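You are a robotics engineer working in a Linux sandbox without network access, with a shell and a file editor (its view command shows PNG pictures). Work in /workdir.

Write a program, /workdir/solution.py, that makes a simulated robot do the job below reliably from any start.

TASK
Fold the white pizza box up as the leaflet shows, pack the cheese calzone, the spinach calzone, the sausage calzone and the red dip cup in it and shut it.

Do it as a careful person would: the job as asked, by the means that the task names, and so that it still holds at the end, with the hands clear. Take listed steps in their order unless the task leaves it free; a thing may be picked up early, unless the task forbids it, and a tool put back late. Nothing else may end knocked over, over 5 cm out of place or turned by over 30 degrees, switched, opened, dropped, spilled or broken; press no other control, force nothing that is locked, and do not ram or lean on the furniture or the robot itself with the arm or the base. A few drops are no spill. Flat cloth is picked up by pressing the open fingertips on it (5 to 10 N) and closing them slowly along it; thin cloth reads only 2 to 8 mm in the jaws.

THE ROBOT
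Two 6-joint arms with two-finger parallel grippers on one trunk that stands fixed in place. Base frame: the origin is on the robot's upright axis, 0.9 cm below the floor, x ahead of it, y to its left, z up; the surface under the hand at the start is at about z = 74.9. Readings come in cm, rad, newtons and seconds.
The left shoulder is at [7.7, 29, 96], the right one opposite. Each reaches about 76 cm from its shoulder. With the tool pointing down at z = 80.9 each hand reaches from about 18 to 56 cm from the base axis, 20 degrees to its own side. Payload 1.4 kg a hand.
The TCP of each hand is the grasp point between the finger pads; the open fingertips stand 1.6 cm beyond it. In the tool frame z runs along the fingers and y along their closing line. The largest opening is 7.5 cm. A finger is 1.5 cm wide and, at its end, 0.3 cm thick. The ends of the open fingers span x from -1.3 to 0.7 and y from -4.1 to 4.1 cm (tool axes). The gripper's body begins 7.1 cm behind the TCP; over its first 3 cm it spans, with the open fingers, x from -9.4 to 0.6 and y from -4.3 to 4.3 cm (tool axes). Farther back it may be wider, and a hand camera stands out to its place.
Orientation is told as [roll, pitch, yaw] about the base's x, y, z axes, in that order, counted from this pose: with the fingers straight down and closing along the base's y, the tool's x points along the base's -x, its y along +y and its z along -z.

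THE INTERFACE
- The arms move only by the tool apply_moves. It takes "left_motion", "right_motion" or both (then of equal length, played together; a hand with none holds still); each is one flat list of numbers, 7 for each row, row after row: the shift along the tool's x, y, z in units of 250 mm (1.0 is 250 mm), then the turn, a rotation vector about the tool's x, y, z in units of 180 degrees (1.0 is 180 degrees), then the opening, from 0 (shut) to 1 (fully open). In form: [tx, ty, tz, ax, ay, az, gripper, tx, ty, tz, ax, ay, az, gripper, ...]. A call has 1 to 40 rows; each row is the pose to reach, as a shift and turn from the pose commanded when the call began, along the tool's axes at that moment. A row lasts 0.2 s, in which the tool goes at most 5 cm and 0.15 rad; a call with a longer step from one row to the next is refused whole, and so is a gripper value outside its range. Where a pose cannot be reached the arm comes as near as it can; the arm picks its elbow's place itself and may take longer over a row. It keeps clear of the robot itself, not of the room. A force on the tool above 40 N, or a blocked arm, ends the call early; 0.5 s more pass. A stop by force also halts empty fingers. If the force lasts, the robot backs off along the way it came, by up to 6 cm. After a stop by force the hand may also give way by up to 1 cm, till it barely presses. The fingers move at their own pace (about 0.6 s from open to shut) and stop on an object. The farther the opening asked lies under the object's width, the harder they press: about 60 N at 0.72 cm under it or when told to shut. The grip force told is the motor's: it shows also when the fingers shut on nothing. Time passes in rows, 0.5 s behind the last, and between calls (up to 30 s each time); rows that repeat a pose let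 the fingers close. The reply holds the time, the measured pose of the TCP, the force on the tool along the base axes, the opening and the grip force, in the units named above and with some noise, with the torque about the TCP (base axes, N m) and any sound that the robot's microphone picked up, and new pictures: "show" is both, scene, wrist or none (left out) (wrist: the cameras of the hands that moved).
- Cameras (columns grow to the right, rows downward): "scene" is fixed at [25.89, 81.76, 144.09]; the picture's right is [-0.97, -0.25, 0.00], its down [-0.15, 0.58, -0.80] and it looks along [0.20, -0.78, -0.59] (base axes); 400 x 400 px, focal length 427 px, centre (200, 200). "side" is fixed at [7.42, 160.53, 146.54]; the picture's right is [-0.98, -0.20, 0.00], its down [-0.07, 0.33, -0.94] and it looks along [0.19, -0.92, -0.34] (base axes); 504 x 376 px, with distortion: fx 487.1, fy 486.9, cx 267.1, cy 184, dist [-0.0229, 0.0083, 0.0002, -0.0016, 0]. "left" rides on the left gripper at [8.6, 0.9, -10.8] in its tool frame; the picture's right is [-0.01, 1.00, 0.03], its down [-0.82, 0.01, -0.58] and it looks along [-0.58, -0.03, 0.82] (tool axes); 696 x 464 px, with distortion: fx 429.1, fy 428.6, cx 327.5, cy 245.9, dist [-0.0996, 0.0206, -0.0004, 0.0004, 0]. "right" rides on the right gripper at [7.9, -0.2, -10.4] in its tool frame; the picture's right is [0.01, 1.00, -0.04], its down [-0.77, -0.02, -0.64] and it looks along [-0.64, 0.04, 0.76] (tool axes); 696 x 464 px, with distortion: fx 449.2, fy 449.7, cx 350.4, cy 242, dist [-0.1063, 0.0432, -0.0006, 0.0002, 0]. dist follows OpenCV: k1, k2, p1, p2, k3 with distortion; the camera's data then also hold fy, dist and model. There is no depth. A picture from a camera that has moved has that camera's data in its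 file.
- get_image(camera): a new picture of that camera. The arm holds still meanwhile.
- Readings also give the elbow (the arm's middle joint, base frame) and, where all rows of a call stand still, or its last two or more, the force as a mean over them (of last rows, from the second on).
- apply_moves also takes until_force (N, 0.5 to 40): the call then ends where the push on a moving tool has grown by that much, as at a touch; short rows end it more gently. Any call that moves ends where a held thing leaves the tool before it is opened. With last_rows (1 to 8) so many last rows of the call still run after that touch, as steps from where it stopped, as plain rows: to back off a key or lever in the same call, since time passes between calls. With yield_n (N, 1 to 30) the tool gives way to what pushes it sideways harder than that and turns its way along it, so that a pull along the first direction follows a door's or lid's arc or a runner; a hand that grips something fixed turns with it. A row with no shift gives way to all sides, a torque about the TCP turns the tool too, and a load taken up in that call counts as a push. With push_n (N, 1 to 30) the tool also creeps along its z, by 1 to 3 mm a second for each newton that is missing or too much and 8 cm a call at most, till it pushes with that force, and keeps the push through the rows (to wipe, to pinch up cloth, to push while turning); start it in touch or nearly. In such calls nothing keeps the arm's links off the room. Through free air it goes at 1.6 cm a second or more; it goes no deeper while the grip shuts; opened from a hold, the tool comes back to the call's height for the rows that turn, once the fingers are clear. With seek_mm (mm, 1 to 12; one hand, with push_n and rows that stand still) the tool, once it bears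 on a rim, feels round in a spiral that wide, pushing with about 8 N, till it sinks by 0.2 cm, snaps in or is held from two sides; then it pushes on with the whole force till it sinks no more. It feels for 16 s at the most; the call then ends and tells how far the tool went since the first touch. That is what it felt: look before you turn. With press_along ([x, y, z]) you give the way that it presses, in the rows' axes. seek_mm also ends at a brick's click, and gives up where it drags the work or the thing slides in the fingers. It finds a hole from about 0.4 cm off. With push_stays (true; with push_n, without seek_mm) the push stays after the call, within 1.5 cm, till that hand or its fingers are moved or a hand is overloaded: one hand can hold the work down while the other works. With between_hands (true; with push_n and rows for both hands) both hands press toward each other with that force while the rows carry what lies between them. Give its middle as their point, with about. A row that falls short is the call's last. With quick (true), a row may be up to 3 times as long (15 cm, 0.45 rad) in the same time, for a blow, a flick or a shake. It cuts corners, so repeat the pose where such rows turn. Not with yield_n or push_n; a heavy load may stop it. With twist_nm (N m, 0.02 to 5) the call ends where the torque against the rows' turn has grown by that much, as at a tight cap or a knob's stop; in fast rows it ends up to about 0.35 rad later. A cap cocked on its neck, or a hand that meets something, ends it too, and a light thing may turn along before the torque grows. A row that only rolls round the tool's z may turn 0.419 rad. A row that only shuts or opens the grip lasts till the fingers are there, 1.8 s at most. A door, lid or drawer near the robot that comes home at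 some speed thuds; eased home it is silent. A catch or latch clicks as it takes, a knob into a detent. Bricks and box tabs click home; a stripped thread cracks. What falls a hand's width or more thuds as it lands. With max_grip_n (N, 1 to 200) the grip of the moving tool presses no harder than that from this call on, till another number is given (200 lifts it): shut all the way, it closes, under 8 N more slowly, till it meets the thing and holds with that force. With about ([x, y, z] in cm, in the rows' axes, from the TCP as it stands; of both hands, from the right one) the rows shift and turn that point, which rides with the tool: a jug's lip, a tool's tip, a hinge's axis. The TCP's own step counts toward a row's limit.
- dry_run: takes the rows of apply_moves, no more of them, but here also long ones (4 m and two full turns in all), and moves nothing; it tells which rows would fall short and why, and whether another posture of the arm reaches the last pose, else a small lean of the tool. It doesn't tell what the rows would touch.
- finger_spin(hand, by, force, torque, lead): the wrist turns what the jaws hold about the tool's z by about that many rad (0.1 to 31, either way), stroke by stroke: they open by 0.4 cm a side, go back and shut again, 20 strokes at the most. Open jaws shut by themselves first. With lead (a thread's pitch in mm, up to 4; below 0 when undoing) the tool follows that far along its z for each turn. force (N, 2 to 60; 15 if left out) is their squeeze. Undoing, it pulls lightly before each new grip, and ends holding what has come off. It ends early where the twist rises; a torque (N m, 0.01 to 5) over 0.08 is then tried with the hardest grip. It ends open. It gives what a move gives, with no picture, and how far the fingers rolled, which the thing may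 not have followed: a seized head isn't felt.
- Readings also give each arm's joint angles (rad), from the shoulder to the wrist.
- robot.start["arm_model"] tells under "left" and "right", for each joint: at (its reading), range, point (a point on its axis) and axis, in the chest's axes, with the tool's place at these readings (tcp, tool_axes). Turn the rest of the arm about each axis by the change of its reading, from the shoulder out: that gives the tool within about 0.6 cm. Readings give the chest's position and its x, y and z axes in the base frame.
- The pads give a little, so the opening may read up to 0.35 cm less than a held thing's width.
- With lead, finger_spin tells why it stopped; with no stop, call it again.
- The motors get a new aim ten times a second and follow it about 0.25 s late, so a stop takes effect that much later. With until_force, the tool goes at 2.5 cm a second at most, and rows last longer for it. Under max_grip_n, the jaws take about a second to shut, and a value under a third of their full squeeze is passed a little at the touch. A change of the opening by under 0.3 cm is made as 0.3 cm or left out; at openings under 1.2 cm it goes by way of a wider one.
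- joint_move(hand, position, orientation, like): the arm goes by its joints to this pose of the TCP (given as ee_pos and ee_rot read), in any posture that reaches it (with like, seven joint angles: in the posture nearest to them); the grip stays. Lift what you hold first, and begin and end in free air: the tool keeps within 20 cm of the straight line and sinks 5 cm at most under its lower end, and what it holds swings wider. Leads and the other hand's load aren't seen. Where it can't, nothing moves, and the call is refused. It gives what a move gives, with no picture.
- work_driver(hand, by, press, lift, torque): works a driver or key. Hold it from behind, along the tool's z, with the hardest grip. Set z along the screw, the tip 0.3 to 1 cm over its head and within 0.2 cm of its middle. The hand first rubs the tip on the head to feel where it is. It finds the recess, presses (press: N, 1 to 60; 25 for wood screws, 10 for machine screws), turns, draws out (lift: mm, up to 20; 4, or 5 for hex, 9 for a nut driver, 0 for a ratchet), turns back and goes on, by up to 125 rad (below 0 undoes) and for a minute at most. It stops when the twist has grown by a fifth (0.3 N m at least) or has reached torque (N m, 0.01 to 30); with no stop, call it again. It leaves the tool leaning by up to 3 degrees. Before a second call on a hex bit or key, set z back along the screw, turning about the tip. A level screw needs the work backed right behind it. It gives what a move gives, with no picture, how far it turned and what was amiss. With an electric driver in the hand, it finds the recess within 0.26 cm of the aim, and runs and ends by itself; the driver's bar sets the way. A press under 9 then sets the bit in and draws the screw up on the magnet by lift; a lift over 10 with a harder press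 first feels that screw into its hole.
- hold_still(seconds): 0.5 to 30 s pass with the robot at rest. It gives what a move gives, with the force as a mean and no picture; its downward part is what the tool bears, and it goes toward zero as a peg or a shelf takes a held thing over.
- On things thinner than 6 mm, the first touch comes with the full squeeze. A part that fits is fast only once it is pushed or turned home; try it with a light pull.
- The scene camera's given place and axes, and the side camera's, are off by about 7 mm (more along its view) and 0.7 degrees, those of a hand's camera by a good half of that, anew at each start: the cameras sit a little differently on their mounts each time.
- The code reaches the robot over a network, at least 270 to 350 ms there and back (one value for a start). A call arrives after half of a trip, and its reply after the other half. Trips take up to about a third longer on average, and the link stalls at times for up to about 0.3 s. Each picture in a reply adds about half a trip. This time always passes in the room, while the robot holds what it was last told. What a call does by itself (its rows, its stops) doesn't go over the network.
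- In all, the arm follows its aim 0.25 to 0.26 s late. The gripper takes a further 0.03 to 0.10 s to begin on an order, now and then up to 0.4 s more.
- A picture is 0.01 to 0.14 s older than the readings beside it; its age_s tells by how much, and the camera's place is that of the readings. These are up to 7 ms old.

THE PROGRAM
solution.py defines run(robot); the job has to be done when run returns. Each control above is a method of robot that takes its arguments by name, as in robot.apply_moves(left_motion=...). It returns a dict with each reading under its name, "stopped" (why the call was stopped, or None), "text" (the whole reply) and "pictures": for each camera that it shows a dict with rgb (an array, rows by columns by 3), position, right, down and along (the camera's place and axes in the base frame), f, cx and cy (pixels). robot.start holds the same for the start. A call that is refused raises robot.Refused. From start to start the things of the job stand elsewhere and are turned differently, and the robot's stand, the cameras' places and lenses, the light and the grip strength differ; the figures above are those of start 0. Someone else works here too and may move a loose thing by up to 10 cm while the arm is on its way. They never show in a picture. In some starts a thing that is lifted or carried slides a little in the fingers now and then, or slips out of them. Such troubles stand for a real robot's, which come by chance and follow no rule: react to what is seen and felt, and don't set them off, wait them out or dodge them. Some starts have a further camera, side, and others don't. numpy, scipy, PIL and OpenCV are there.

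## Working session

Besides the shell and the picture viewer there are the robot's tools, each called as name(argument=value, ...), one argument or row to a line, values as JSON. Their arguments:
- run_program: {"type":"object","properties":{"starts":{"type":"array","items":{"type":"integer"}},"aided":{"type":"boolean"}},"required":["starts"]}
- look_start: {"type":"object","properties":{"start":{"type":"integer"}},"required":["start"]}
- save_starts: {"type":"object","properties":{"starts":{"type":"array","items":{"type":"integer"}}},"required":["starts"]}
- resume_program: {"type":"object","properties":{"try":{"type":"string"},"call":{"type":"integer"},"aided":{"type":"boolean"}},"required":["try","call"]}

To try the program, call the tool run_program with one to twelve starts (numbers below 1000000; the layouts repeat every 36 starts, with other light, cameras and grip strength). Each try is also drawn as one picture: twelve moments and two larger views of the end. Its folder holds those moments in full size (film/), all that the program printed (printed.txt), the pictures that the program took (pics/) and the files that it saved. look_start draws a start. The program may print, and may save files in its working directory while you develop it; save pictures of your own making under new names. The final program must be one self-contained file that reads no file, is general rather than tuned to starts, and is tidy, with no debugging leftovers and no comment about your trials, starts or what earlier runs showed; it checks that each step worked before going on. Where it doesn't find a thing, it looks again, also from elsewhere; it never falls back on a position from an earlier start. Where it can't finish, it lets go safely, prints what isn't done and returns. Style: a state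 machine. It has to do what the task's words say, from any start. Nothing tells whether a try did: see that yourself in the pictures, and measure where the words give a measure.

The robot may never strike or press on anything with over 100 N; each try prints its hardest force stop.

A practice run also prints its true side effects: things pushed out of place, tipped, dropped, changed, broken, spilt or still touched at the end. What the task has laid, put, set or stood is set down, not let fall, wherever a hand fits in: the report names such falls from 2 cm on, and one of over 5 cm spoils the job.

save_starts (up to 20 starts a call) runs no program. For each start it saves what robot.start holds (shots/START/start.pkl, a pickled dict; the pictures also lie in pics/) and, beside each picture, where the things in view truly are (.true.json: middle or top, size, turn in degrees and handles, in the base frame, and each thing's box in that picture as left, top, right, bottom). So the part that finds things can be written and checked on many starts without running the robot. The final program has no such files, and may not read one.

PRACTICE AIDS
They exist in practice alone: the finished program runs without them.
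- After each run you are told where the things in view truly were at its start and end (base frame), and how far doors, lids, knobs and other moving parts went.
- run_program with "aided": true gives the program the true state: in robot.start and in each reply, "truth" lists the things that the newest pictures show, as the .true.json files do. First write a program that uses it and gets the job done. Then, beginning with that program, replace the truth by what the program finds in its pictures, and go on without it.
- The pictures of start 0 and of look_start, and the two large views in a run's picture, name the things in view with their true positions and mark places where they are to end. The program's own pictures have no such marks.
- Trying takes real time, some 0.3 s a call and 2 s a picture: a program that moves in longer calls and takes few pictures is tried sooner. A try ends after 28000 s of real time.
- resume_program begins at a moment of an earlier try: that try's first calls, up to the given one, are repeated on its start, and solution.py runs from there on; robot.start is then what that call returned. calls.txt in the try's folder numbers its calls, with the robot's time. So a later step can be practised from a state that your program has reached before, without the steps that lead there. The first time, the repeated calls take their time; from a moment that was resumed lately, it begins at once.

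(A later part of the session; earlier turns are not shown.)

```bash
cd /workdir && cat dev/folds.py
```

```text
def middle(name):
    """Where the middle of a panel's free edge lies along its crease."""
    outline = PANELS[name][3]
    y = apply(inv(crease(name)), np.c_[outline, np.zeros(len(outline))])[:, 1]
    return (y.min() + y.max()) / 2 + (1.5 * np.sign(y.sum()) if "wing" in name else 0)


def touch_down(arm, T, spot):
    """Lowers a fingertip until it rests lightly on what lies under it at the pose T."""
    arm.line(above(T, -0.6), step=0.8)
    arm.bear(-4 * Z, spot, 2)
    arm.accept()


class Pinch(Step):
    """Lifts a flat panel: one finger holds its parent down by the crease, the other takes the edge, the hand rolls."""

    LEAN, PRESS, SQUEEZE = 3.3, 22, 13

    def __init__(self, cell, name):
        super().__init__(cell, name)
        self.depth, self.middle = depth_of(name) - CARD * (name == "inner"), middle(name)
        self.inside = 7.15 - self.depth
        places = (0, -2.5, 2.5) if name == "inner" else (0, -3, 3, -6, 6) if "side" in name else (0, -4, 4)

        def poses(*key):
            return ([self.pose(key, 7.5, -self.inside, -self.LEAN, z)[0] for z in (7, CARD / 2)]
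                    + [self.pose(key, self.depth, 0, roll)[0] for roll in (key[3] / 2, key[3])])

        def mark(x):
            return lambda fore, flip, u, roll: apply(self.C, (x, u + self.middle, 0))

        self.ways = Ways(itertools.product(range(-40, 41, 10), (1, -1), places, (46, 36)),
                         lambda fore, flip, u, roll: 0.005 * abs(fore) + 0.015 * abs(u) + 0.025 * (46 - roll),
                         poses, (7.5, 7.5, 6, 6), family(name))
        self.ways.resting(mark(-1.2), lambda inland: 9 * (inland < 1))
        self.ways.resting(mark(self.depth), lambda inland: 0.35 * (np.abs(inland) < 1.6))

    def pose(self, key, width, x, roll, z=CARD / 2):
        T, spot = leaning(key[0], key[1], roll, (x, key[2] + self.middle, z), -width / 2 - 0.1)
        return self.C @ T, spot

    def work(self, arm, key, plan):
        cell, opening = self.cell, self.depth + 0.93
        self.approach(arm, plan.work.poses[0], 7.5)
        T, spot = self.pose(key, 7.5, -self.inside, -self.LEAN)
        T, out = cell.B @ T, self.H[:3, 0]
        arm.line(above(T, 2))
        arm.settle(0.2)
        arm.line([above(T, 1), T, above(T, -0.25)], step=0.8)
        arm.bear(-5 * Z, spot * (1, -0.1, 1), 2)
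        inward = max(0, 1.15 - (7.5 - opening) / 2)
        arm.send([shift(*-out * inward * t) @ arm.cmd for t in np.linspace(0, 1, 6)],
                 np.linspace(7.5, opening, 7)[1:], loose=True)
        arm.bear(-self.PRESS * Z, spot * (1, 0.5, 1))
        arm.jaws(0, 6, loose=True, max_grip_n=self.SQUEEZE)
        if arm.width > self.depth - 0.8:
            spot, start, rolls = self.pose(key, arm.width, 0, 0)[1], arm.pose(), np.linspace(0, key[3], 14)
            arm.through([hinge(apply(start, spot), -self.H[:3, 1], roll * DEG) @ start for roll in rolls],
                        -self.PRESS * Z, [spot] * len(rolls))
        arm.jaws(min(arm.width + 0.35, 7.5), loose=True, max_grip_n=200)
        arm.accept()
        arm.line([arm.pose()] * 2 + [above(arm.pose(), 1.2)], loose=True)
        arm.line([above(arm.pose(), 3), cell.B @ plan.work.poses[0]], width=7.5, loose=True, show="wrist")
        cell.box.loosen(0.5, 1)
        self.review()

    def review(self, shots=None):
        if self.name == "inner":
            self.cell.box.doubt["rim"] = 4
        self.cell.measure(self.name, 0, 35, shots)


class Fold(Step):
    """A step in which a finger pushes a panel round its crease."""

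    def swing(self, arm, start, end, pose, push, lead=20, steer=False):
        """Follows pose(angle) = (pose, fingertip, opening), each stretch from where the hand has truly got to."""
        B, H, grid = self.cell.B, self.H, np.arange(start, end + 8)
        track = np.array([apply(inv(self.C) @ T, spot) * (1, 0, 1) for T, spot, _ in map(pose, grid)])
        angle, extra, bias = start, 0.0, np.zeros(3)
        for _ in range(30):
            to = min(angle + lead, end + 4)
            poses, spots, widths = zip(*map(pose, np.linspace(angle, to, 4)[1:]))
            arm.through([shift(*H[:3, :3] @ bias) @ B @ T for T in poses],
                        push(angle + 5) + extra * (H @ bent(angle))[:3, 2], spots, widths, hold=0)
            tip = spots[-1] * (1, arm.width / max(widths[-1], 0.1), 1)
            off = track - apply(inv(H) @ arm.pose(), tip) * (1, 0, 1)
            k = np.linalg.norm(off, axis=1).argmin()
            angle, bias = grid[k], steer * np.clip(0.9 * bias + 0.5 * off[k], -0.8, 0.8)
            extra = max(0, extra + np.clip((to - angle - 6) / 8, -1, 1.5))
            if angle >= end - 5 or extra >= 7:
                break
        return angle

    def across(self, angle):
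        """The direction in which a panel at this angle moves on."""
        return (self.H @ bent(angle))[:3, 2]

    def let_go(self, helper):
        helper.rise(7)
        self.cell.box.loosen(0.2, 0.5)


class Sweep(Fold):
    """Bends a lifted panel so far over, with the outer finger of the open hand, that it springs back to upright."""

    def __init__(self, cell, name, top):
        super().__init__(cell, name)
        self.top, self.start, self.depth, self.middle = top, cell.ang[name], depth_of(name), middle(name)
        rolls = [(-20, -20), (-10, -10), (-3, -5)] + [(-3, 15), (-10, 0)] * (top < 155)

        def poses(*key):
            return [above(self.pose(key, angle, out)[0], z) for angle, out, z in
                    ((self.start, 1.2, 6), (self.start, 1.2, 0), (90, 0, 0), (top, 0, 0), (80, 3.5, 6))]

        self.ways = Ways([(*key, *roll) for key in itertools.product(range(-40, 41, 10), (1, -1), (0, -3, 3, -6, 6))
                          for roll in rolls],
                         lambda fore, flip, u, roll, _: 0.005 * abs(fore) + 0.02 * abs(u) + 0.1 * (roll > -5),
                         poses, 7.5, family(name))
        self.helps = holds(18, 22, 26, 30, 34) if PANELS[name][0] == "lid" else holds(-8, -4, 0, 4, 8)

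    def mismatch(self, key, places):
        return 0.04 * np.abs(apply(inv(self.C), places)[:, 1] - self.middle - key[2])

    def pose(self, key, angle, out=0.0, under=1.7):
        """The finger bears on the panel's edge with its pad or, when the panel leans away, on its face with its tip."""
        roll = np.interp(angle, (30, 100), key[3:])
        if angle < 90 + roll:
            p = apply(bent(angle), (self.depth, 0, -CARD / 2))
            p = p - bent(roll)[:3, 2] * min(under, p[2])
        else:
            p = apply(bent(angle), (self.depth - under, 0, -CARD / 2 - 0.15 * np.sin((angle - 90 - roll) * DEG)))
        T, spot = leaning(key[0], key[1], roll, p + (out, key[2] + self.middle, 0), 3.75)
        return self.C @ T, spot, 7.5

    def work(self, arm, key, plan):
        cell = self.cell
        self.approach(arm, plan.work.poses[0], 7.5)
        start, out = cell.ang[self.name], self.H[:3, 0]
        height = self.depth * np.sin(start * DEG)
        under = height if height < 2.6 else 1.9
        T, spot, _ = self.pose(key, start, 1.2, under)
        T = cell.B @ T
        on_table = height < 2.6 and cell.inland(apply(T, spot)) > 1
        if not on_table:
            under = min(1.9, height - 0.45)
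            T = cell.B @ self.pose(key, start, 1.2, under)[0]

        def pose(angle):
            return self.pose(key, angle, 0, np.interp(angle, (90, 125), (under, 1.9)))

        arm.line(above(T, under + 2))
        arm.settle(0.5)
        if on_table:
            touch_down(arm, T, spot)
        else:
            arm.line(T, step=0.8)
            arm.settle(0.2)
        arm.line(cell.B @ pose(start)[0], 0.4, push=-5 * out - on_table * Z, spot=spot)
        self.swing(arm, start, self.top, pose,
                   lambda a: self.across(a) * np.interp(a, (0, 70, 110, 170), (1.5, 4, 7, 11)) - out * np.interp(a, (20, 70), (4, 0)))
        arm.accept()
        arm.line([shift(*1.5 * out + 4 * Z) @ arm.pose(), cell.B @ plan.work.poses[-1]], 1, show="wrist", loose=True)
        cell.box.loosen(0.5, 1)
        self.review()
        self.let_go(arm.other)


def overhang(R, way):
    """How far the shut fingers stand out in this level direction beyond their tip."""
    S = moved(frame(R), finger_spheres(0))
    up, ahead = S[:, 2] - S[:, 2].min(), S[:, :3] @ way + S[:, 3]
    return ahead[up < 4].max() - ahead[up < 0.4].max()


def touching(T, block, away):
    """The tool pose, moved away until its shut fingers just touch the block."""
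    s = np.arange(-0.5, 7, 0.05)
    hit = np.nonzero(Blocks([block]).gap(moved(T, finger_spheres(0)) + s[:, None, None] * np.r_[away, 0]) < 0)[0]
    return shift(*away * (s[hit[-1]] if len(hit) else 0)) @ T


class Ear(Fold):
    """Bends an ear of a raised side in with the shut fingers."""

    def __init__(self, cell, name, top):
        super().__init__(cell, name)
        self.top, self.start, self.angles, self.side = top, cell.ang[name], dict(cell.ang), PANELS[name][0]
        self.depth, self.middle = depth_of(name), middle(name)
        face = {a: (self.C @ bent(a))[:3, 2] for a in (self.start, 0, 50, 100, top)}
        self.tips = [apply(self.C @ bent(a), (self.depth - 1.7, self.middle, -out)) + z * Z for a, out, z in
                     ((self.start, 2.5, 5), (self.start, 2.5, -1), (45, 0.5, -1), (90, 0.5, 0), (top, 0.5, 0), (70, 0.5, 5))]

        def cost(*key):
            R = STANCES[key]
            return 0.004 * key[0] + 0.2 * overhang(R, face[top]) + 0.03 * sum(overhang(R, face[a]) for a in (0, 50, 100))

        def poses(*key):
            back = face[self.start] * overhang(STANCES[key], face[self.start])
            return [placed(STANCES[key], tip - back * (k < 2)) for k, tip in enumerate(self.tips)]

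        self.ways = Ways([key for key, R in STANCES.items() if overhang(R, face[top]) < 1.5 and overhang(R, face[0]) < 2.2],
                         cost, poses, 0, family(self.side))
        self.helps = holds(-8, 0, 8, 18, 26)

    def mismatch(self, key, places):
        return 9 * (np.linalg.norm(places[:, :2] - self.tips[4][:2], axis=1) < 7)

    def pose(self, key, angle, out=0.0):
        P = self.C @ bent(angle)
        tip = apply(P, (self.depth - np.interp(angle, (40, 100), (1.3, 1.9)), self.middle, 0))
        T = touching(placed(STANCES[key], tip - np.interp(angle, (40, 100), (1.5, 0.5)) * Z),
                     box_blocks(np.eye(4), {**self.angles, self.name: angle})[self.name], -P[:3, 2])
        return shift(*-P[:3, 2] * out) @ T, TIP, 0

    def work(self, arm, key, plan):
        cell, first = self.cell, self.pose(key, self.start, 1.3)[0]
        self.approach(arm, shift(*5 * self.C[:3, 1] * np.sign(self.C[2, 1])) @ first, 0)
        arm.line(cell.B @ first, step=1)
        arm.settle(0.2)
        self.swing(arm, self.start - 10, self.top, lambda a: self.pose(key, a),
                   lambda a: self.across(a) * 0.007 * max(a, 0), 28)
        back = [cell.B @ self.pose(key, a)[0] for a in np.linspace(self.top, 0.55 * self.top - 15, 7)]
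        arm.accept()
        arm.line(back)
        arm.rise(6, show="wrist")
        cell.box.loosen(0.3, 1)
        self.review()
        self.let_go(arm.other)

    def review(self, shots=None):
        self.cell.box.doubt[self.side] = 4
        super().review(shots)


class Roll(Fold):
    """Raises the front wall, rolls the inner wall over the front ears and presses its tabs home."""

    HEEL = np.array([-9.0, 0, -7.1])
    LATCHED = {"front": 89.5, "rim": 86.0, "inner": 94.0}

    def __init__(self, cell):
        super().__init__(cell, "front")
        start = min(self.slope(), 50)

        def poses(*key):
            return ([above(self.carried(key, a, out)[0], z) for a, out, z in ((start, 1.5, 5), (start, 1.5, 0), (100, 0, 0))]
                    + [self.rolled(key, a)[0] for a in (155, 268)] + [self.heeled(key, 31)])

        self.ways = Ways([(fore * s, s, u * s) for fore in range(-30, 11, 10) for s in (1, -1) for u in (3.5, 5)],
                         lambda fore, flip, u: 0.005 * abs(fore) + 0.02 * abs(u), poses, (0, 0, 0, 4, 2, 2), PANELS)
        self.ways.resting(lambda fore, flip, u: apply(self.C, (12.5, u, 0)), lambda inland: 9 * (inland < 1.5))
        self.helps = holds(4, 8, 18)

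    def mismatch(self, key, places):
        return 0.04 * np.abs(places[:, 0])

    def slope(self):
        return sum(self.cell.ang[name] for name in self.LATCHED)

    def straddled(self, key, slope, front, reach, lean, gap=None, out=0.0):
        """One finger is this far along the inner wall; the other is shut on it, or backs the front wall at a gap."""
        rim = np.interp(slope, (20, 70, 215, 270), (0, 10, 25, 80))
        P = bent(front) @ shift(5.31, 0, 0) @ bent(rim) @ shift(0.68, 0, 0) @ bent(slope - front - rim)
        p = apply(P, (reach, 0, -0.3))
        if slope < 95 - lean:
            edge, along = apply(P, (5.27, 0, -0.3)), bent(95 - lean)[:3, 0]
            p = edge - along * min(5.27 - reach, edge[2] / along[2])
        width = 0 if gap is None else np.clip((5.31 * np.cos(front * DEG) + gap - p[0]) / np.cos(lean * DEG), 1.3, 7.5)
        T, spot = leaning(key[0], key[1], -lean, p + (out, key[2], 0), -width / 2 - 0.1)
        return self.C @ T, spot, width

    def carried(self, key, a, out=0.0):
        return self.straddled(key, a, np.interp(a, (50, 90, 158), (0, 14, 80)), 3.3, np.interp(a, (90, 175), (35, 22)),
                              np.interp(a, (110, 150), (0, 1.5)) if a > 110 else None, out)

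    def rolled(self, key, a):
        return self.straddled(key, a, np.interp(a, (160, 200, 260), (85, 82, 86)),
                              np.interp(a, (155, 200, 235, 260), (2.9, 3.1, 3.3, 3.2)),
                              np.interp(a, (160, 200, 240), (35, 15, 0)), 0.1)

    def heeled(self, key, tilt):
        return self.C @ leaning(tilt * key[1], key[1], 0, (-0.34, key[2], 2.6))[0]

    def work(self, arm, key, plan):
        self.approach(arm, plan.work.poses[0], 0)
        if self.slope() < 38:
            self.crease_inner(arm, key)
        self.raise_wall(arm, key)
        self.cell.clicks = 0
        self.roll_over(arm, key)
        self.press_home(arm)
        arm.jaws(5, loose=True, max_grip_n=200)
        arm.rise(8, show="wrist")
        self.cell.box.loosen(0.7, 1.5)
        self.review(self.cell.fresh + [self.cell.snap(arm.other.name)])
        self.let_go(arm.other)

    def crease_inner(self, arm, key):
        """Bends the inner wall up by itself, so that the front wall rises with it afterwards."""
        cell, start, out = self.cell, self.slope(), self.H[:3, 0]
        T, spot, _ = self.carried(key, start, 1.5)
        T = cell.B @ above(T, -apply(T, spot)[2])
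        arm.line(above(T, 2))
        arm.settle(0.5)
        touch_down(arm, T, spot)
        high = lowest(moved(arm.pose(), finger_spheres(arm.width))) + 0.12 - cell.table
        arm.offset = arm.offset @ shift(0, 0, 0.6 * np.clip(high, -0.7, 0.7))
        arm.nudge(-1.7 * out, 0.4, push=-5 * out - Z, spot=spot)
        self.swing(arm, start, 88, lambda a: self.straddled(key, a, 0, 4.1, np.interp(a, (22, 50), (35, 5))),
                   lambda a: self.across(a) * 1.5 * (a > 70) - out * np.interp(a, (20, 70), (4, 0)))
        arm.accept()
        arm.line([shift(*1.5 * out + Z) @ arm.pose(), cell.B @ above(self.carried(key, 45, 3)[0], 5)], show="wrist")
        cell.measure("inner", 0, 70)
        if self.slope() < 28:
            raise Fault("the inner wall has not come up")

    def raise_wall(self, arm, key):
        B, start = self.cell.B, min(self.slope(), 55)
        arm.line(B @ self.carried(key, start, 2.6)[0])
        arm.settle(0.3)
        arm.line(B @ self.carried(key, start)[0])

        def push(a):
            return np.interp(a, (160, 170), (1.5, 5)) * self.across(np.interp(a, (78, 155, 170), (40, 105, 180)))

        if self.swing(arm, start, 180, lambda a: self.carried(key, a), push, steer=True) < 160:
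            raise Fault("the front wall has not come up")

    def roll_over(self, arm, key):
        """Draws the outer finger up to the front wall, then rolls the inner wall down between the jaws."""
        B = self.cell.B
        for rows, force in (([(186, 85, 3.0, 20, gap) for gap in np.linspace(1.7, 0.1, 5)], 4),
                            ([(a, 85, 2.9, lean, 0.1) for a, lean in ((178, 24), (170, 28), (162, 32), (155, 35))], 0)):
            poses, spots, widths = zip(*(self.straddled(key, *row) for row in rows))
            arm.through([B @ T for T in poses], -force * Z, spots, widths)
        self.swing(arm, 160, 258, lambda a: self.rolled(key, a), lambda a: -Z * np.interp(a, (215, 250), (7, 3)), steer=True)
        arm.accept()
        arm.line([B @ self.heeled(key, key[0] * key[1])] * 3, width=1.25, loose=True)
        arm.line([B @ self.heeled(key, t) for t in np.linspace(key[0] * key[1], 29, 8)], turn=0.07, loose=True)

    def press_home(self, arm):
        """Holds the double wall between the jaws and rubs its top down with the heel of the hand."""
        along = self.H[:3, 1]
        arm.jaws(0, 6, loose=True, max_grip_n=6)
        arm.bear(-24 * Z, self.HEEL)
        for k, way in enumerate((2, -2, -2, 2, 2, -2)):
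            if k == 4 and self.cell.clicks >= 2:
                break
            arm.nudge(way * along, 0.3, push=5 * way * along - 24 * Z, spot=self.HEEL, loose=True)
        arm.bear((0, 0, 0))

    def review(self, shots=None):
        cell = self.cell
        guesses = [dict(zip(self.LATCHED, g)) for g in ((0, 0, 20), (0, 5, 45), (15, 10, 60), (30, 10, 70), (45, 10, 70),
                                                        (45, 25, 85), (60, 25, 85), (80, 30, 90))]
        if cell.choose([self.LATCHED] + guesses * (cell.clicks < 2), shots) is self.LATCHED:
            held = {**self.LATCHED, "side+": 89.0, "side-": 89.0, "front ear+": 90.0, "front ear-": 90.0}
            cell.ang.update(held)
            cell.box.doubt.update(dict.fromkeys(held, 0.0))
```

```bash
cd /workdir && cat dev/cell.py dev/plan.py
```

```text
class Cell:
    """The robot and what it knows of the things before it."""

    def __init__(self, robot):
        self.robot = robot
        self.arms = {name: Arm(self, name) for name in SIDE}
        self.box = Belief({"scene": Errors(), **{name: arm.err for name, arm in self.arms.items()}})
        self.food, self.edges, self.clicks = [], [], 0
        self.tried = collections.defaultdict(list)
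        # Until the leaflet has been seen, the hands keep out of all the room where it may stand.
        self.leaflet = (np.eye(4), (50, -50, 0), (100, 50, 101))
        self.take(robot.start)
        self.mounts = {shot.camera: shot.mount for shot in self.fresh}

    @property
    def B(self):
        return self.box.B

    @property
    def ang(self):
        return self.box.angles

    @property
    def table(self):
        return self.B[2, 3] - CARD / 2

    def call(self, control, **arguments):
        return self.take(getattr(self.robot, control)(**arguments))

    def take(self, reply):
        for arm in self.arms.values():
            arm.update(reply)
        self.clicks += str(reply.get("heard")).count("click")
        self.fresh = [self.shot(p, c) for c, p in (reply.get("pictures") or {}).items() if c in self.box.errors]
        return reply

    def shot(self, picture, camera):
        shot = Shot(picture, camera, self.arms[camera].read if camera in SIDE else None)
        self.box.place(shot)
        for name, arm in self.arms.items():
            shot.hide(arm.spheres(), 0.4 if name == camera else 1.0)
        shot.hide_block(*TRUNK[0])
        return shot

    def snap(self, camera):
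        self.call("get_image", camera=camera)
        return self.fresh[0]

    def study(self, shots=None):
        """Learns from the pictures that agree with the box as it is known; tells whether none disagreed."""
        return min(self.box.study(shot)[1] for shot in shots or self.fresh) >= 0

    def weigh(self, T, shots):
        """The evidence of these pictures for the box lying about at T, and the sum of their verdicts."""
        trial = copy.deepcopy(self.box)
        trial.B = T
        trial.loosen(2, 3)
        return np.sum([trial.study(copy.copy(shot)) for shot in shots], 0)

    def find_box(self, shots, span, turn):
        """Searches one picture after the other for the box, till most of them agree on a place."""
        trials = [(*self.weigh(self.B, shots), self.B, shots)]
        for k, shot in enumerate(shots):
            if k and max(trials, key=lambda t: t[0])[1] > 0.6 * len(shots):
                break
            self.box.place(shot)
            order = shots[k:] + shots[:k]
            trials += [(*self.weigh(T, order), T, order) for T in search_box(shot, self.B, self.ang, span, turn)]
        evidence, _, T, order = max(trials, key=lambda t: t[0])
        if evidence < 50:
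            raise Fault("the box is not in sight")
        self.box.B = T
        self.box.loosen(2, 3)
        self.study(order)

    def confirm_box(self):
        """Makes sure by the fresh pictures that the box still lies where the work was planned."""
        before, shots = self.B, self.fresh
        if not self.study():
            shots = [self.snap("scene")] + [s for s in shots if s.camera in SIDE]
            others = [T for T in search_box(shots[0], before, self.ang, 12.5, 30) if apart(T, before)[0] > 2]
            if any(self.weigh(T, shots)[0] > self.weigh(before, shots)[0] for T in others):
                raise Fault("the box has moved")
            self.box.loosen(1.5, 3)
            self.study(shots)
        if apart(before, self.B)[0] > 3.5:
            raise Fault("the box has moved")

    def choose(self, guesses, shots=None):
        """Takes that guess at some crease angles which the hands' pictures bear out best, and refines it."""
        shots = [s for s in shots or self.fresh if s.camera in SIDE]
        self.box.doubt.update(dict.fromkeys(guesses[0], 5.0))

        def evidence(guess):
            return sum(fit["evidence"] for fit in (self.box.fit(s, {**self.ang, **guess}) for s in shots) if fit)

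        best = max(guesses, key=evidence)
        self.ang.update(best)
        self.study(shots)
        return best

    def measure(self, name, low, high, shots=None):
        """Finds the angle of a crease between these bounds."""
        self.choose([{name: a} for a in np.linspace(low, high, int((high - low) / 7) + 2)], shots)
        return self.ang[name]

    def map(self, shot):
        raised = [b for b in box_blocks(self.B, self.ang).values() if b[0][2, 2] < 0.95]
        self.box.place(shot)
        return Map(shot, self.table, raised + [self.leaflet])

    def watch(self, shots=None):
        """Keeps track of the food by these pictures."""
        for view in map(self.map, shots or self.fresh):
            self.food = [f for f in self.food if not view.lacks(f)]
            for new in view.food():
                old = min((f for f in self.food if f.kind == new.kind), key=new.off, default=None)
                if not old or old.off(new) > 2.5 + max(old.doubt, new.doubt):
                    self.food += [new] * bool(self.inland(np.r_[new.place, 0]) > 0)
                    continue
                old.score += new.score
                if new.doubt < old.doubt or old.off(new) > 1 + 2.5 * new.doubt:
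                    old.place, old.yaw, old.doubt = new.place, new.yaw, new.doubt
        self.food.sort(key=lambda f: -f.score)
        self.food = [f for kind, n in WANTED.items() for f in [g for g in self.food if g.kind == kind][:n]]

    def food_missing(self):
        return len(self.food) < sum(WANTED.values())

    def inland(self, P):
        """How far points lie inside the table's edges."""
        return np.min([apply(inv(T), P)[..., 0] for T in self.edges], 0)

    def fixed(self):
        return TRUNK + [self.leaflet]

    def gauge(self, arm, width):
        """A function that tells how far the arm, at given joint angles, stays from everything."""
        food = [(f.pose(self.table), (-4, -2.5, 0), (4, 2.5, 2.5)) for f in self.food]
        blocks = Blocks(self.fixed() + food + list(box_blocks(self.B, self.ang).values()))
        other = arm.other.spheres()[BULK]

        def gap(q):
            S = arm_spheres(arm.chain, q, width)
            own = np.linalg.norm(S[..., -17:-16, :3] - S[..., -15:-3, :3], axis=-1) - S[..., -15:-3, 3] - 2
            laden = np.concatenate([S, moved(arm.chain.fk(q), arm.burden)], -2)
            return np.min([blocks.gap(laden), lowest(laden) - self.table,
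                           gap_between(S[..., BULK, :], other) - 0.5, own.min(-1)], 0)

        return gap

    def park(self, *arms):
        for arm in arms:
            s = SIDE[arm.name]
            T = pose_of([27, 44 * s, 97], [0, -0.15, 0.5 * s])
            if apart(arm.pose(), T)[0] > 3:
                arm.go(T, 7.5)
Choice = collections.namedtuple("Choice", "score arm key poses spheres blockers")
Plan = collections.namedtuple("Plan", "score work help")
NO_PLAN = Plan(-9.0, None, None)
# Where the weight of the blank acts, in the box frame.
WEIGHT = np.array([0.0, 8.5, 0.0])
# Orientations of the hand, by (tilt, direction of the tilt, turn about the fingers).
STANCES = {(t, a, s): rot(rz(a * DEG) @ Y * t * DEG) @ rz(s * DEG) @ DOWN
           for t in (0, 15, 30, 42) for a in range(0, 360, 45 if t else 360) for s in range(0, 360, 45)}


def upright(fore, flip):
    """Tool orientation in a crease's frame: closing across the crease, leaning along it."""
    return aim((0, 0, 0), (0, np.tan(fore * DEG), -1), (0, flip, 0))[:3, :3]


def corner(R, y=0.0):
    """The lower corner of a fingertip, in the tool frame."""
    return np.array([0.6 if R[2, 0] < 0 else -0.6, y, 1.55])


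def placed(R, place, y=0.0):
    return frame(R, place - R @ corner(R, y))


def leaning(fore, flip, roll, place, finger=0.0):
    """Pose, in a crease's frame, with the fingertip that stands so far outward at a place; and that fingertip."""
    U = upright(fore, flip)
    R, y = bent(roll)[:3, :3] @ U, np.sign(U[0, 1]) * finger
    return placed(R, np.asarray(place, float), y), corner(R, y)


class Ways:
    """The ways in which a hand can do something: for each key a cost and the poses passed, at these openings."""

    def __init__(self, keys, cost, poses, widths, touching=(), margin=1.0):
        self.keys = list(keys)
        self.cost = np.array([cost(*key) for key in self.keys], float)
        self.poses = np.array([poses(*key) for key in self.keys])
        self.widths, self.touching, self.margin = np.array(widths, float), touching, margin
        self.marks = []

    def resting(self, point, cost):
        """Adds a cost that depends on how far inside the table's edges a point of each way lies."""
        self.marks.append((np.array([point(*key) for key in self.keys]), cost))
        return self

    def rank(self, cell, arm, B, tried=()):
        """The choices that this arm has with the box at B, the best first. What was tried before counts less."""
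        cost = self.cost + sum(more(cell.inland(apply(B, points))) for points, more in self.marks)
        for name, key in tried:
            cost = cost + 0.25 * (name == arm.name) * np.mean(np.array(self.keys) == np.array(key), 1) ** 2
        P = B @ self.poses
        Q = arm.chain.ik(P)[0]
        room = arm.chain.ik(arm.err.roughly_read(P, Q))[1].min(1)
        smooth = np.abs(np.diff(Q, axis=1)).max((1, 2), initial=0) < 2
        ease = np.minimum(room / 0.35, 1)
        fit = np.nonzero(smooth & (room > 0.06) & (ease - cost > -0.4))[0]
        if not len(fit):
            return []
        S = arm_spheres(arm.chain, Q[fit], self.widths)
        bulk, S = S[:, :, BULK], S.reshape(len(fit), -1, 4)
        blocks = Blocks(cell.fixed() + [b for n, b in box_blocks(B, cell.ang).items()
                                        if n not in self.touching and b[0][2, 2] < 0.999])
        free = np.minimum((blocks.gap(bulk) - self.margin) / 2, (lowest(bulk) - cell.table - 0.6) / 1.2).min(1)
        low = S[..., 2] - S[..., 3] < cell.table + 4
        hit = np.zeros((len(fit), len(cell.food)), bool)
        for k, food in enumerate(cell.food):
            hit[np.nonzero(low)[0][gap_between(S[low][:, None], food.spheres(cell.table)) < self.margin], k] = True
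        score = np.minimum(ease[fit], free) - cost[fit] - 0.25 * hit.sum(1)
        return [Choice(score[k], arm, self.keys[fit[k]], self.poses[fit[k]], bulk[k],
                       list(itertools.compress(cell.food, hit[k]))) for k in np.argsort(-score) if free[k] > 0]

    def best(self, cell, *arms):
        choices = [choice for arm in arms for choice in self.rank(cell, arm, cell.B)[:1]]
        return max(choices, key=lambda choice: choice.score, default=None)


@functools.cache
def holds(*ys):
    """The ways to hold the blank down with shut fingers."""
    return Ways([(x, y, *stance) for x in (-6, 0, 6) for y in ys for stance in STANCES],
                lambda x, y, tilt, *_: 0.004 * tilt,
                lambda x, y, *stance: [placed(STANCES[stance], np.array([x, y, z])) for z in (CARD / 2, 6)],
                0).resting(lambda x, y, *_: (x, y, 0), lambda inland: 9 * (inland < 2))


def press(arm, T, force):
    """Lowers the fingertips to the pose T and presses them down."""
    arm.line([above(T, 1), T, above(T, -0.4)], step=1.2)
    arm.bear(-force * Z)


class Step:
    """A piece of work on the box, by one hand (ways) and perhaps with the help of the other (helps)."""

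    ways = helps = None
    STATION = (40.5, 15, 177)

    def __init__(self, cell, name):
        self.cell, self.name, self.C = cell, name, crease(name, cell.ang)
        self.tried = cell.tried[type(self).__name__, name]

    @property
    def H(self):
        """The frame of the crease, in the base frame."""
        return self.cell.B @ self.C

    def mismatch(self, key, places):
        """The cost of the helping hand being at these places while the other works in this way."""
        return 0.0

    def plan(self, B, least=-1.0):
        """The best plan with the box at B, if its score is over the least."""
        best = NO_PLAN
        for arm in self.cell.arms.values():
            works = [w for w in self.ways.rank(self.cell, arm, B, self.tried)[:60] if w.score > max(least, best.score)]
            if works and not self.helps:
                best = Plan(works[0].score, works[0], None)
            helps = self.helps.rank(self.cell, arm.other, B) if works and self.helps else []
            if not helps:
                continue
            scores = np.array([h.score for h in helps])
            places, spheres = np.array([h.poses[0, :3, 3] for h in helps]), np.array([h.spheres[0, 22::2] for h in helps])
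            for work in works:
                both = np.minimum(scores, work.score) - self.mismatch(work.key, places)
                fit = np.nonzero(both > max(least, best.score + 0.02))[0]
                if len(fit):
                    gap = gap_between(spheres[fit], work.spheres[:, 22::2].reshape(-1, 4))
                    both = np.where(gap > 2.5, np.minimum(both[fit], (gap - 2.5) / 3), -9)
                    k = (both + 0.001 * np.minimum(gap, 20)).argmax()
                    best = max(best, Plan(both[k], work, helps[fit[k]]), key=lambda plan: plan.score)
        return best

    def perform(self, plan):
        arm = plan.work.arm
        self.tried.append((arm.name, plan.work.key))
        if plan.help:
            self.cell.park(arm)
            self.hold(plan.help)
        else:
            self.cell.park(arm.other)
        self.work(arm, plan.work.key, plan)

    def hold(self, choice):
        """The helping hand presses the blank down."""
        self.approach(choice.arm, choice.poses[1], 0)
        press(choice.arm, self.cell.B @ choice.poses[0], 20)
        self.cell.box.loosen(0.3, 0.5)

    def approach(self, arm, pose, width):
        """Goes to a pose over the box and checks there that it has not moved."""
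        arm.go(self.cell.B @ pose, width, show="wrist")
        self.cell.confirm_box()

    def review(self, shots=None):
        """Finds out how far the work has got."""
        self.cell.measure(self.name, 0, 115, shots)


def gripping(cell, wall, fore, flip, u):
    """Pose (box frame) of the hand that holds a raised wall from above."""
    place = (-0.34, u, 3.1) if wall == "front" else (0, u, 2.5)
    return crease(wall, cell.ang) @ leaning(fore, flip, 0, place)[0]


def handles(cell):
    return [n for n in ("side+", "side-") if cell.ang[n] > 55] + ["front"] * bool(cell.ang["rim"] > 75)


class Move(Step):
    """Slides the box toward a place by one of its raised walls."""

    def __init__(self, cell, wall, target):
        super().__init__(cell, wall)
        self.target, way = target, inv(cell.B) @ target

        def poses(fore, flip, u, share):
            return [above(between(np.eye(4), way, t * share), z) @ gripping(cell, wall, fore, flip, u)
                    for t, z in ((0, 6), (0, 0), (0.5, 0), (1, 0), (1, 6))]

        self.ways = Ways(itertools.product(range(-40, 41, 10), (1, -1), (0, -3, 3), (1, 0.5)),
                         lambda fore, flip, u, share: 0.005 * abs(fore) + 0.02 * abs(u) + 1.2 * (1 - share),
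                         poses, 4.5, PANELS)

    def work(self, arm, key, plan):
        cell, (hover, grip) = self.cell, plan.work.poses[:2]
        self.approach(arm, hover, 5)
        arm.line(cell.B @ grip, step=1)
        arm.settle(0.4)
        arm.jaws(0, 6, max_grip_n=35)
        if arm.width < 0.08:
            raise Fault("the wall is not between the fingers")
        start, end = cell.B, between(cell.B, self.target, key[3])
        arm.line([above(between(start, end, t), 0.7) @ grip for t in np.linspace(0, 1, 6)] + [end @ grip], 1, 0.04)
        for food in cell.food:
            if in_box(cell, food):
                food.put(end @ inv(start) @ food.pose(0))
        cell.box.B = end
        cell.box.loosen(1.5, 4)
        arm.jaws(4, max_grip_n=200)
        arm.rise(7, show="both")
        cell.confirm_box()

    def review(self, shots=None):
        """No crease is worked on."""


class Drag(Step):
    """Slides the blank toward a place, without turning it, by the fingertips pressed on it."""

    def __init__(self, cell, target):
        super().__init__(cell, "back")
        way = apply(inv(cell.B) @ target, WEIGHT) - WEIGHT
        self.along = unit(way + 1e-6)
        self.way = way + 0.8 * self.along

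        def cost(x, y, tilt, turn):
            arm = (x, y, 0) - WEIGHT
            return 0.06 * abs(cross(arm, self.along)[2]) - 0.01 * min(arm @ self.along, 0) + 0.004 * abs(tilt)

        def poses(x, y, tilt, turn):
            return [placed(rz(turn * DEG) @ rot(Y * tilt * DEG) @ DOWN, (x, y, z) + t * self.way)
                    for t, z in ((0, 6), (0, CARD / 2), (1, CARD / 2), (1, 6))]

        self.ways = Ways(itertools.product((0, -5, 5), (-2, 3, 8, 13, 19), range(-30, 31, 15), range(0, 360, 45)),
                         cost, poses, 7.5)
        for t in (0, 1):
            self.ways.resting(lambda x, y, *_: (x, y, 0) + t * self.way, lambda inland: 9 * (inland < 5))

    def work(self, arm, key, plan):
        cell = self.cell
        self.approach(arm, plan.work.poses[0], 7.5)
        press(arm, cell.B @ plan.work.poses[1], 14)
        start, R = arm.pose(), cell.B[:3, :3]
        arm.nudge(R @ self.way, 0.8, push=R @ self.along * 6 - 14 * Z, loose=True)
        cell.box.B = shift(*(arm.pose() - start)[:3, 3] * (1, 1, 0) - R @ self.along * 0.8) @ cell.B
        cell.box.loosen(1.5, 5)
        arm.rise(8, show="both")
        cell.confirm_box()

    def review(self, shots=None):
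        """No crease is worked on."""


def in_box(cell, food):
    return np.abs(apply(inv(cell.B), np.r_[food.place, 0])[:2]).max() < 10


def outline_spheres(angles):
    """Small spheres along the edges of all panels, in the box frame."""
    rims = {n: np.r_[rim_points(PANELS[n][3], 2.5)[0], PANELS[n][3]] for n in PANELS}
    P = np.vstack([apply(T, np.c_[rims[n], np.zeros(len(rims[n]))]) for n, T in unfold(angles).items()])
    return np.c_[P, np.full(len(P), 0.1)]


def stations(cell, ideal):
    """Poses at which the box could be worked on, as (cost, pose, food in the way), the cheapest first."""
    s = -np.sign(cell.B[0, 0])
    x, y, yaw = ideal[0], s * ideal[1], 90 + s * (ideal[2] - 90)

    def price(B):
        return 0.012 * np.hypot(B[0, 3] - x, B[1, 3] - y) + 0.006 * abs(wrap(yaw_of(B) - yaw * DEG)) / DEG

    yield price(cell.B), cell.B, []
    outline = outline_spheres(cell.ang)
    fixed, loose = Blocks(cell.fixed()), [f for f in cell.food if not in_box(cell, f)]
    turns = {k: yaw + 8 * k for k in range(-5, 6)} if handles(cell) else {0: yaw_of(cell.B) / DEG}
    grid = [level(x + 2.5 * i, y + 3 * j, turns[k], cell.B[2, 3])
            for i, j, k in itertools.product(range(-4, 7), range(-5, 6), turns)
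            if max(abs(i), abs(j), abs(k)) < 2 or (i + j + k) % 2 == 0]
    for B in sorted(grid, key=price):
        if cell.inland(apply(B, [WEIGHT, (0, 0, 0)])).min() < 6:
            continue
        swept = moved(np.array([between(cell.B, B, t) for t in np.linspace(0, 1, 9)]), outline)
        gaps = [fixed.gap(swept) - 1] + [gap_between(swept, f.spheres(cell.table)) for f in loose]
        close = [(gap[1:] < min(1.5, gap[0] - 0.2)).any() for gap in gaps]
        if not close[0]:
            yield price(B) + 0.15, B, list(itertools.compress(loose, close[1:]))


def best_station(cell, step, plan):
    """Where to do a step that has this plan where the box is, and what food is in the way there."""
    best, budget = (-np.inf, None, None), 60
    for cost, B, blockers in stations(cell, step.STATION):
        if 0.6 - cost < best[0] or budget == 0:
            break
        cost += 0.12 * len(blockers)
        if 0.6 - cost > best[0]:
            there = plan if B is cell.B else step.plan(B, max(best[0] + cost, -1))
            budget -= best[0] > -np.inf
            if there.work and min(there.score, 0.6) - cost > best[0]:
                best = (min(there.score, 0.6) - cost, B, blockers + there.work.blockers)
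    if best[1] is None:
        raise Fault(f"the {step.name} is out of reach")
    return best[1:]
```

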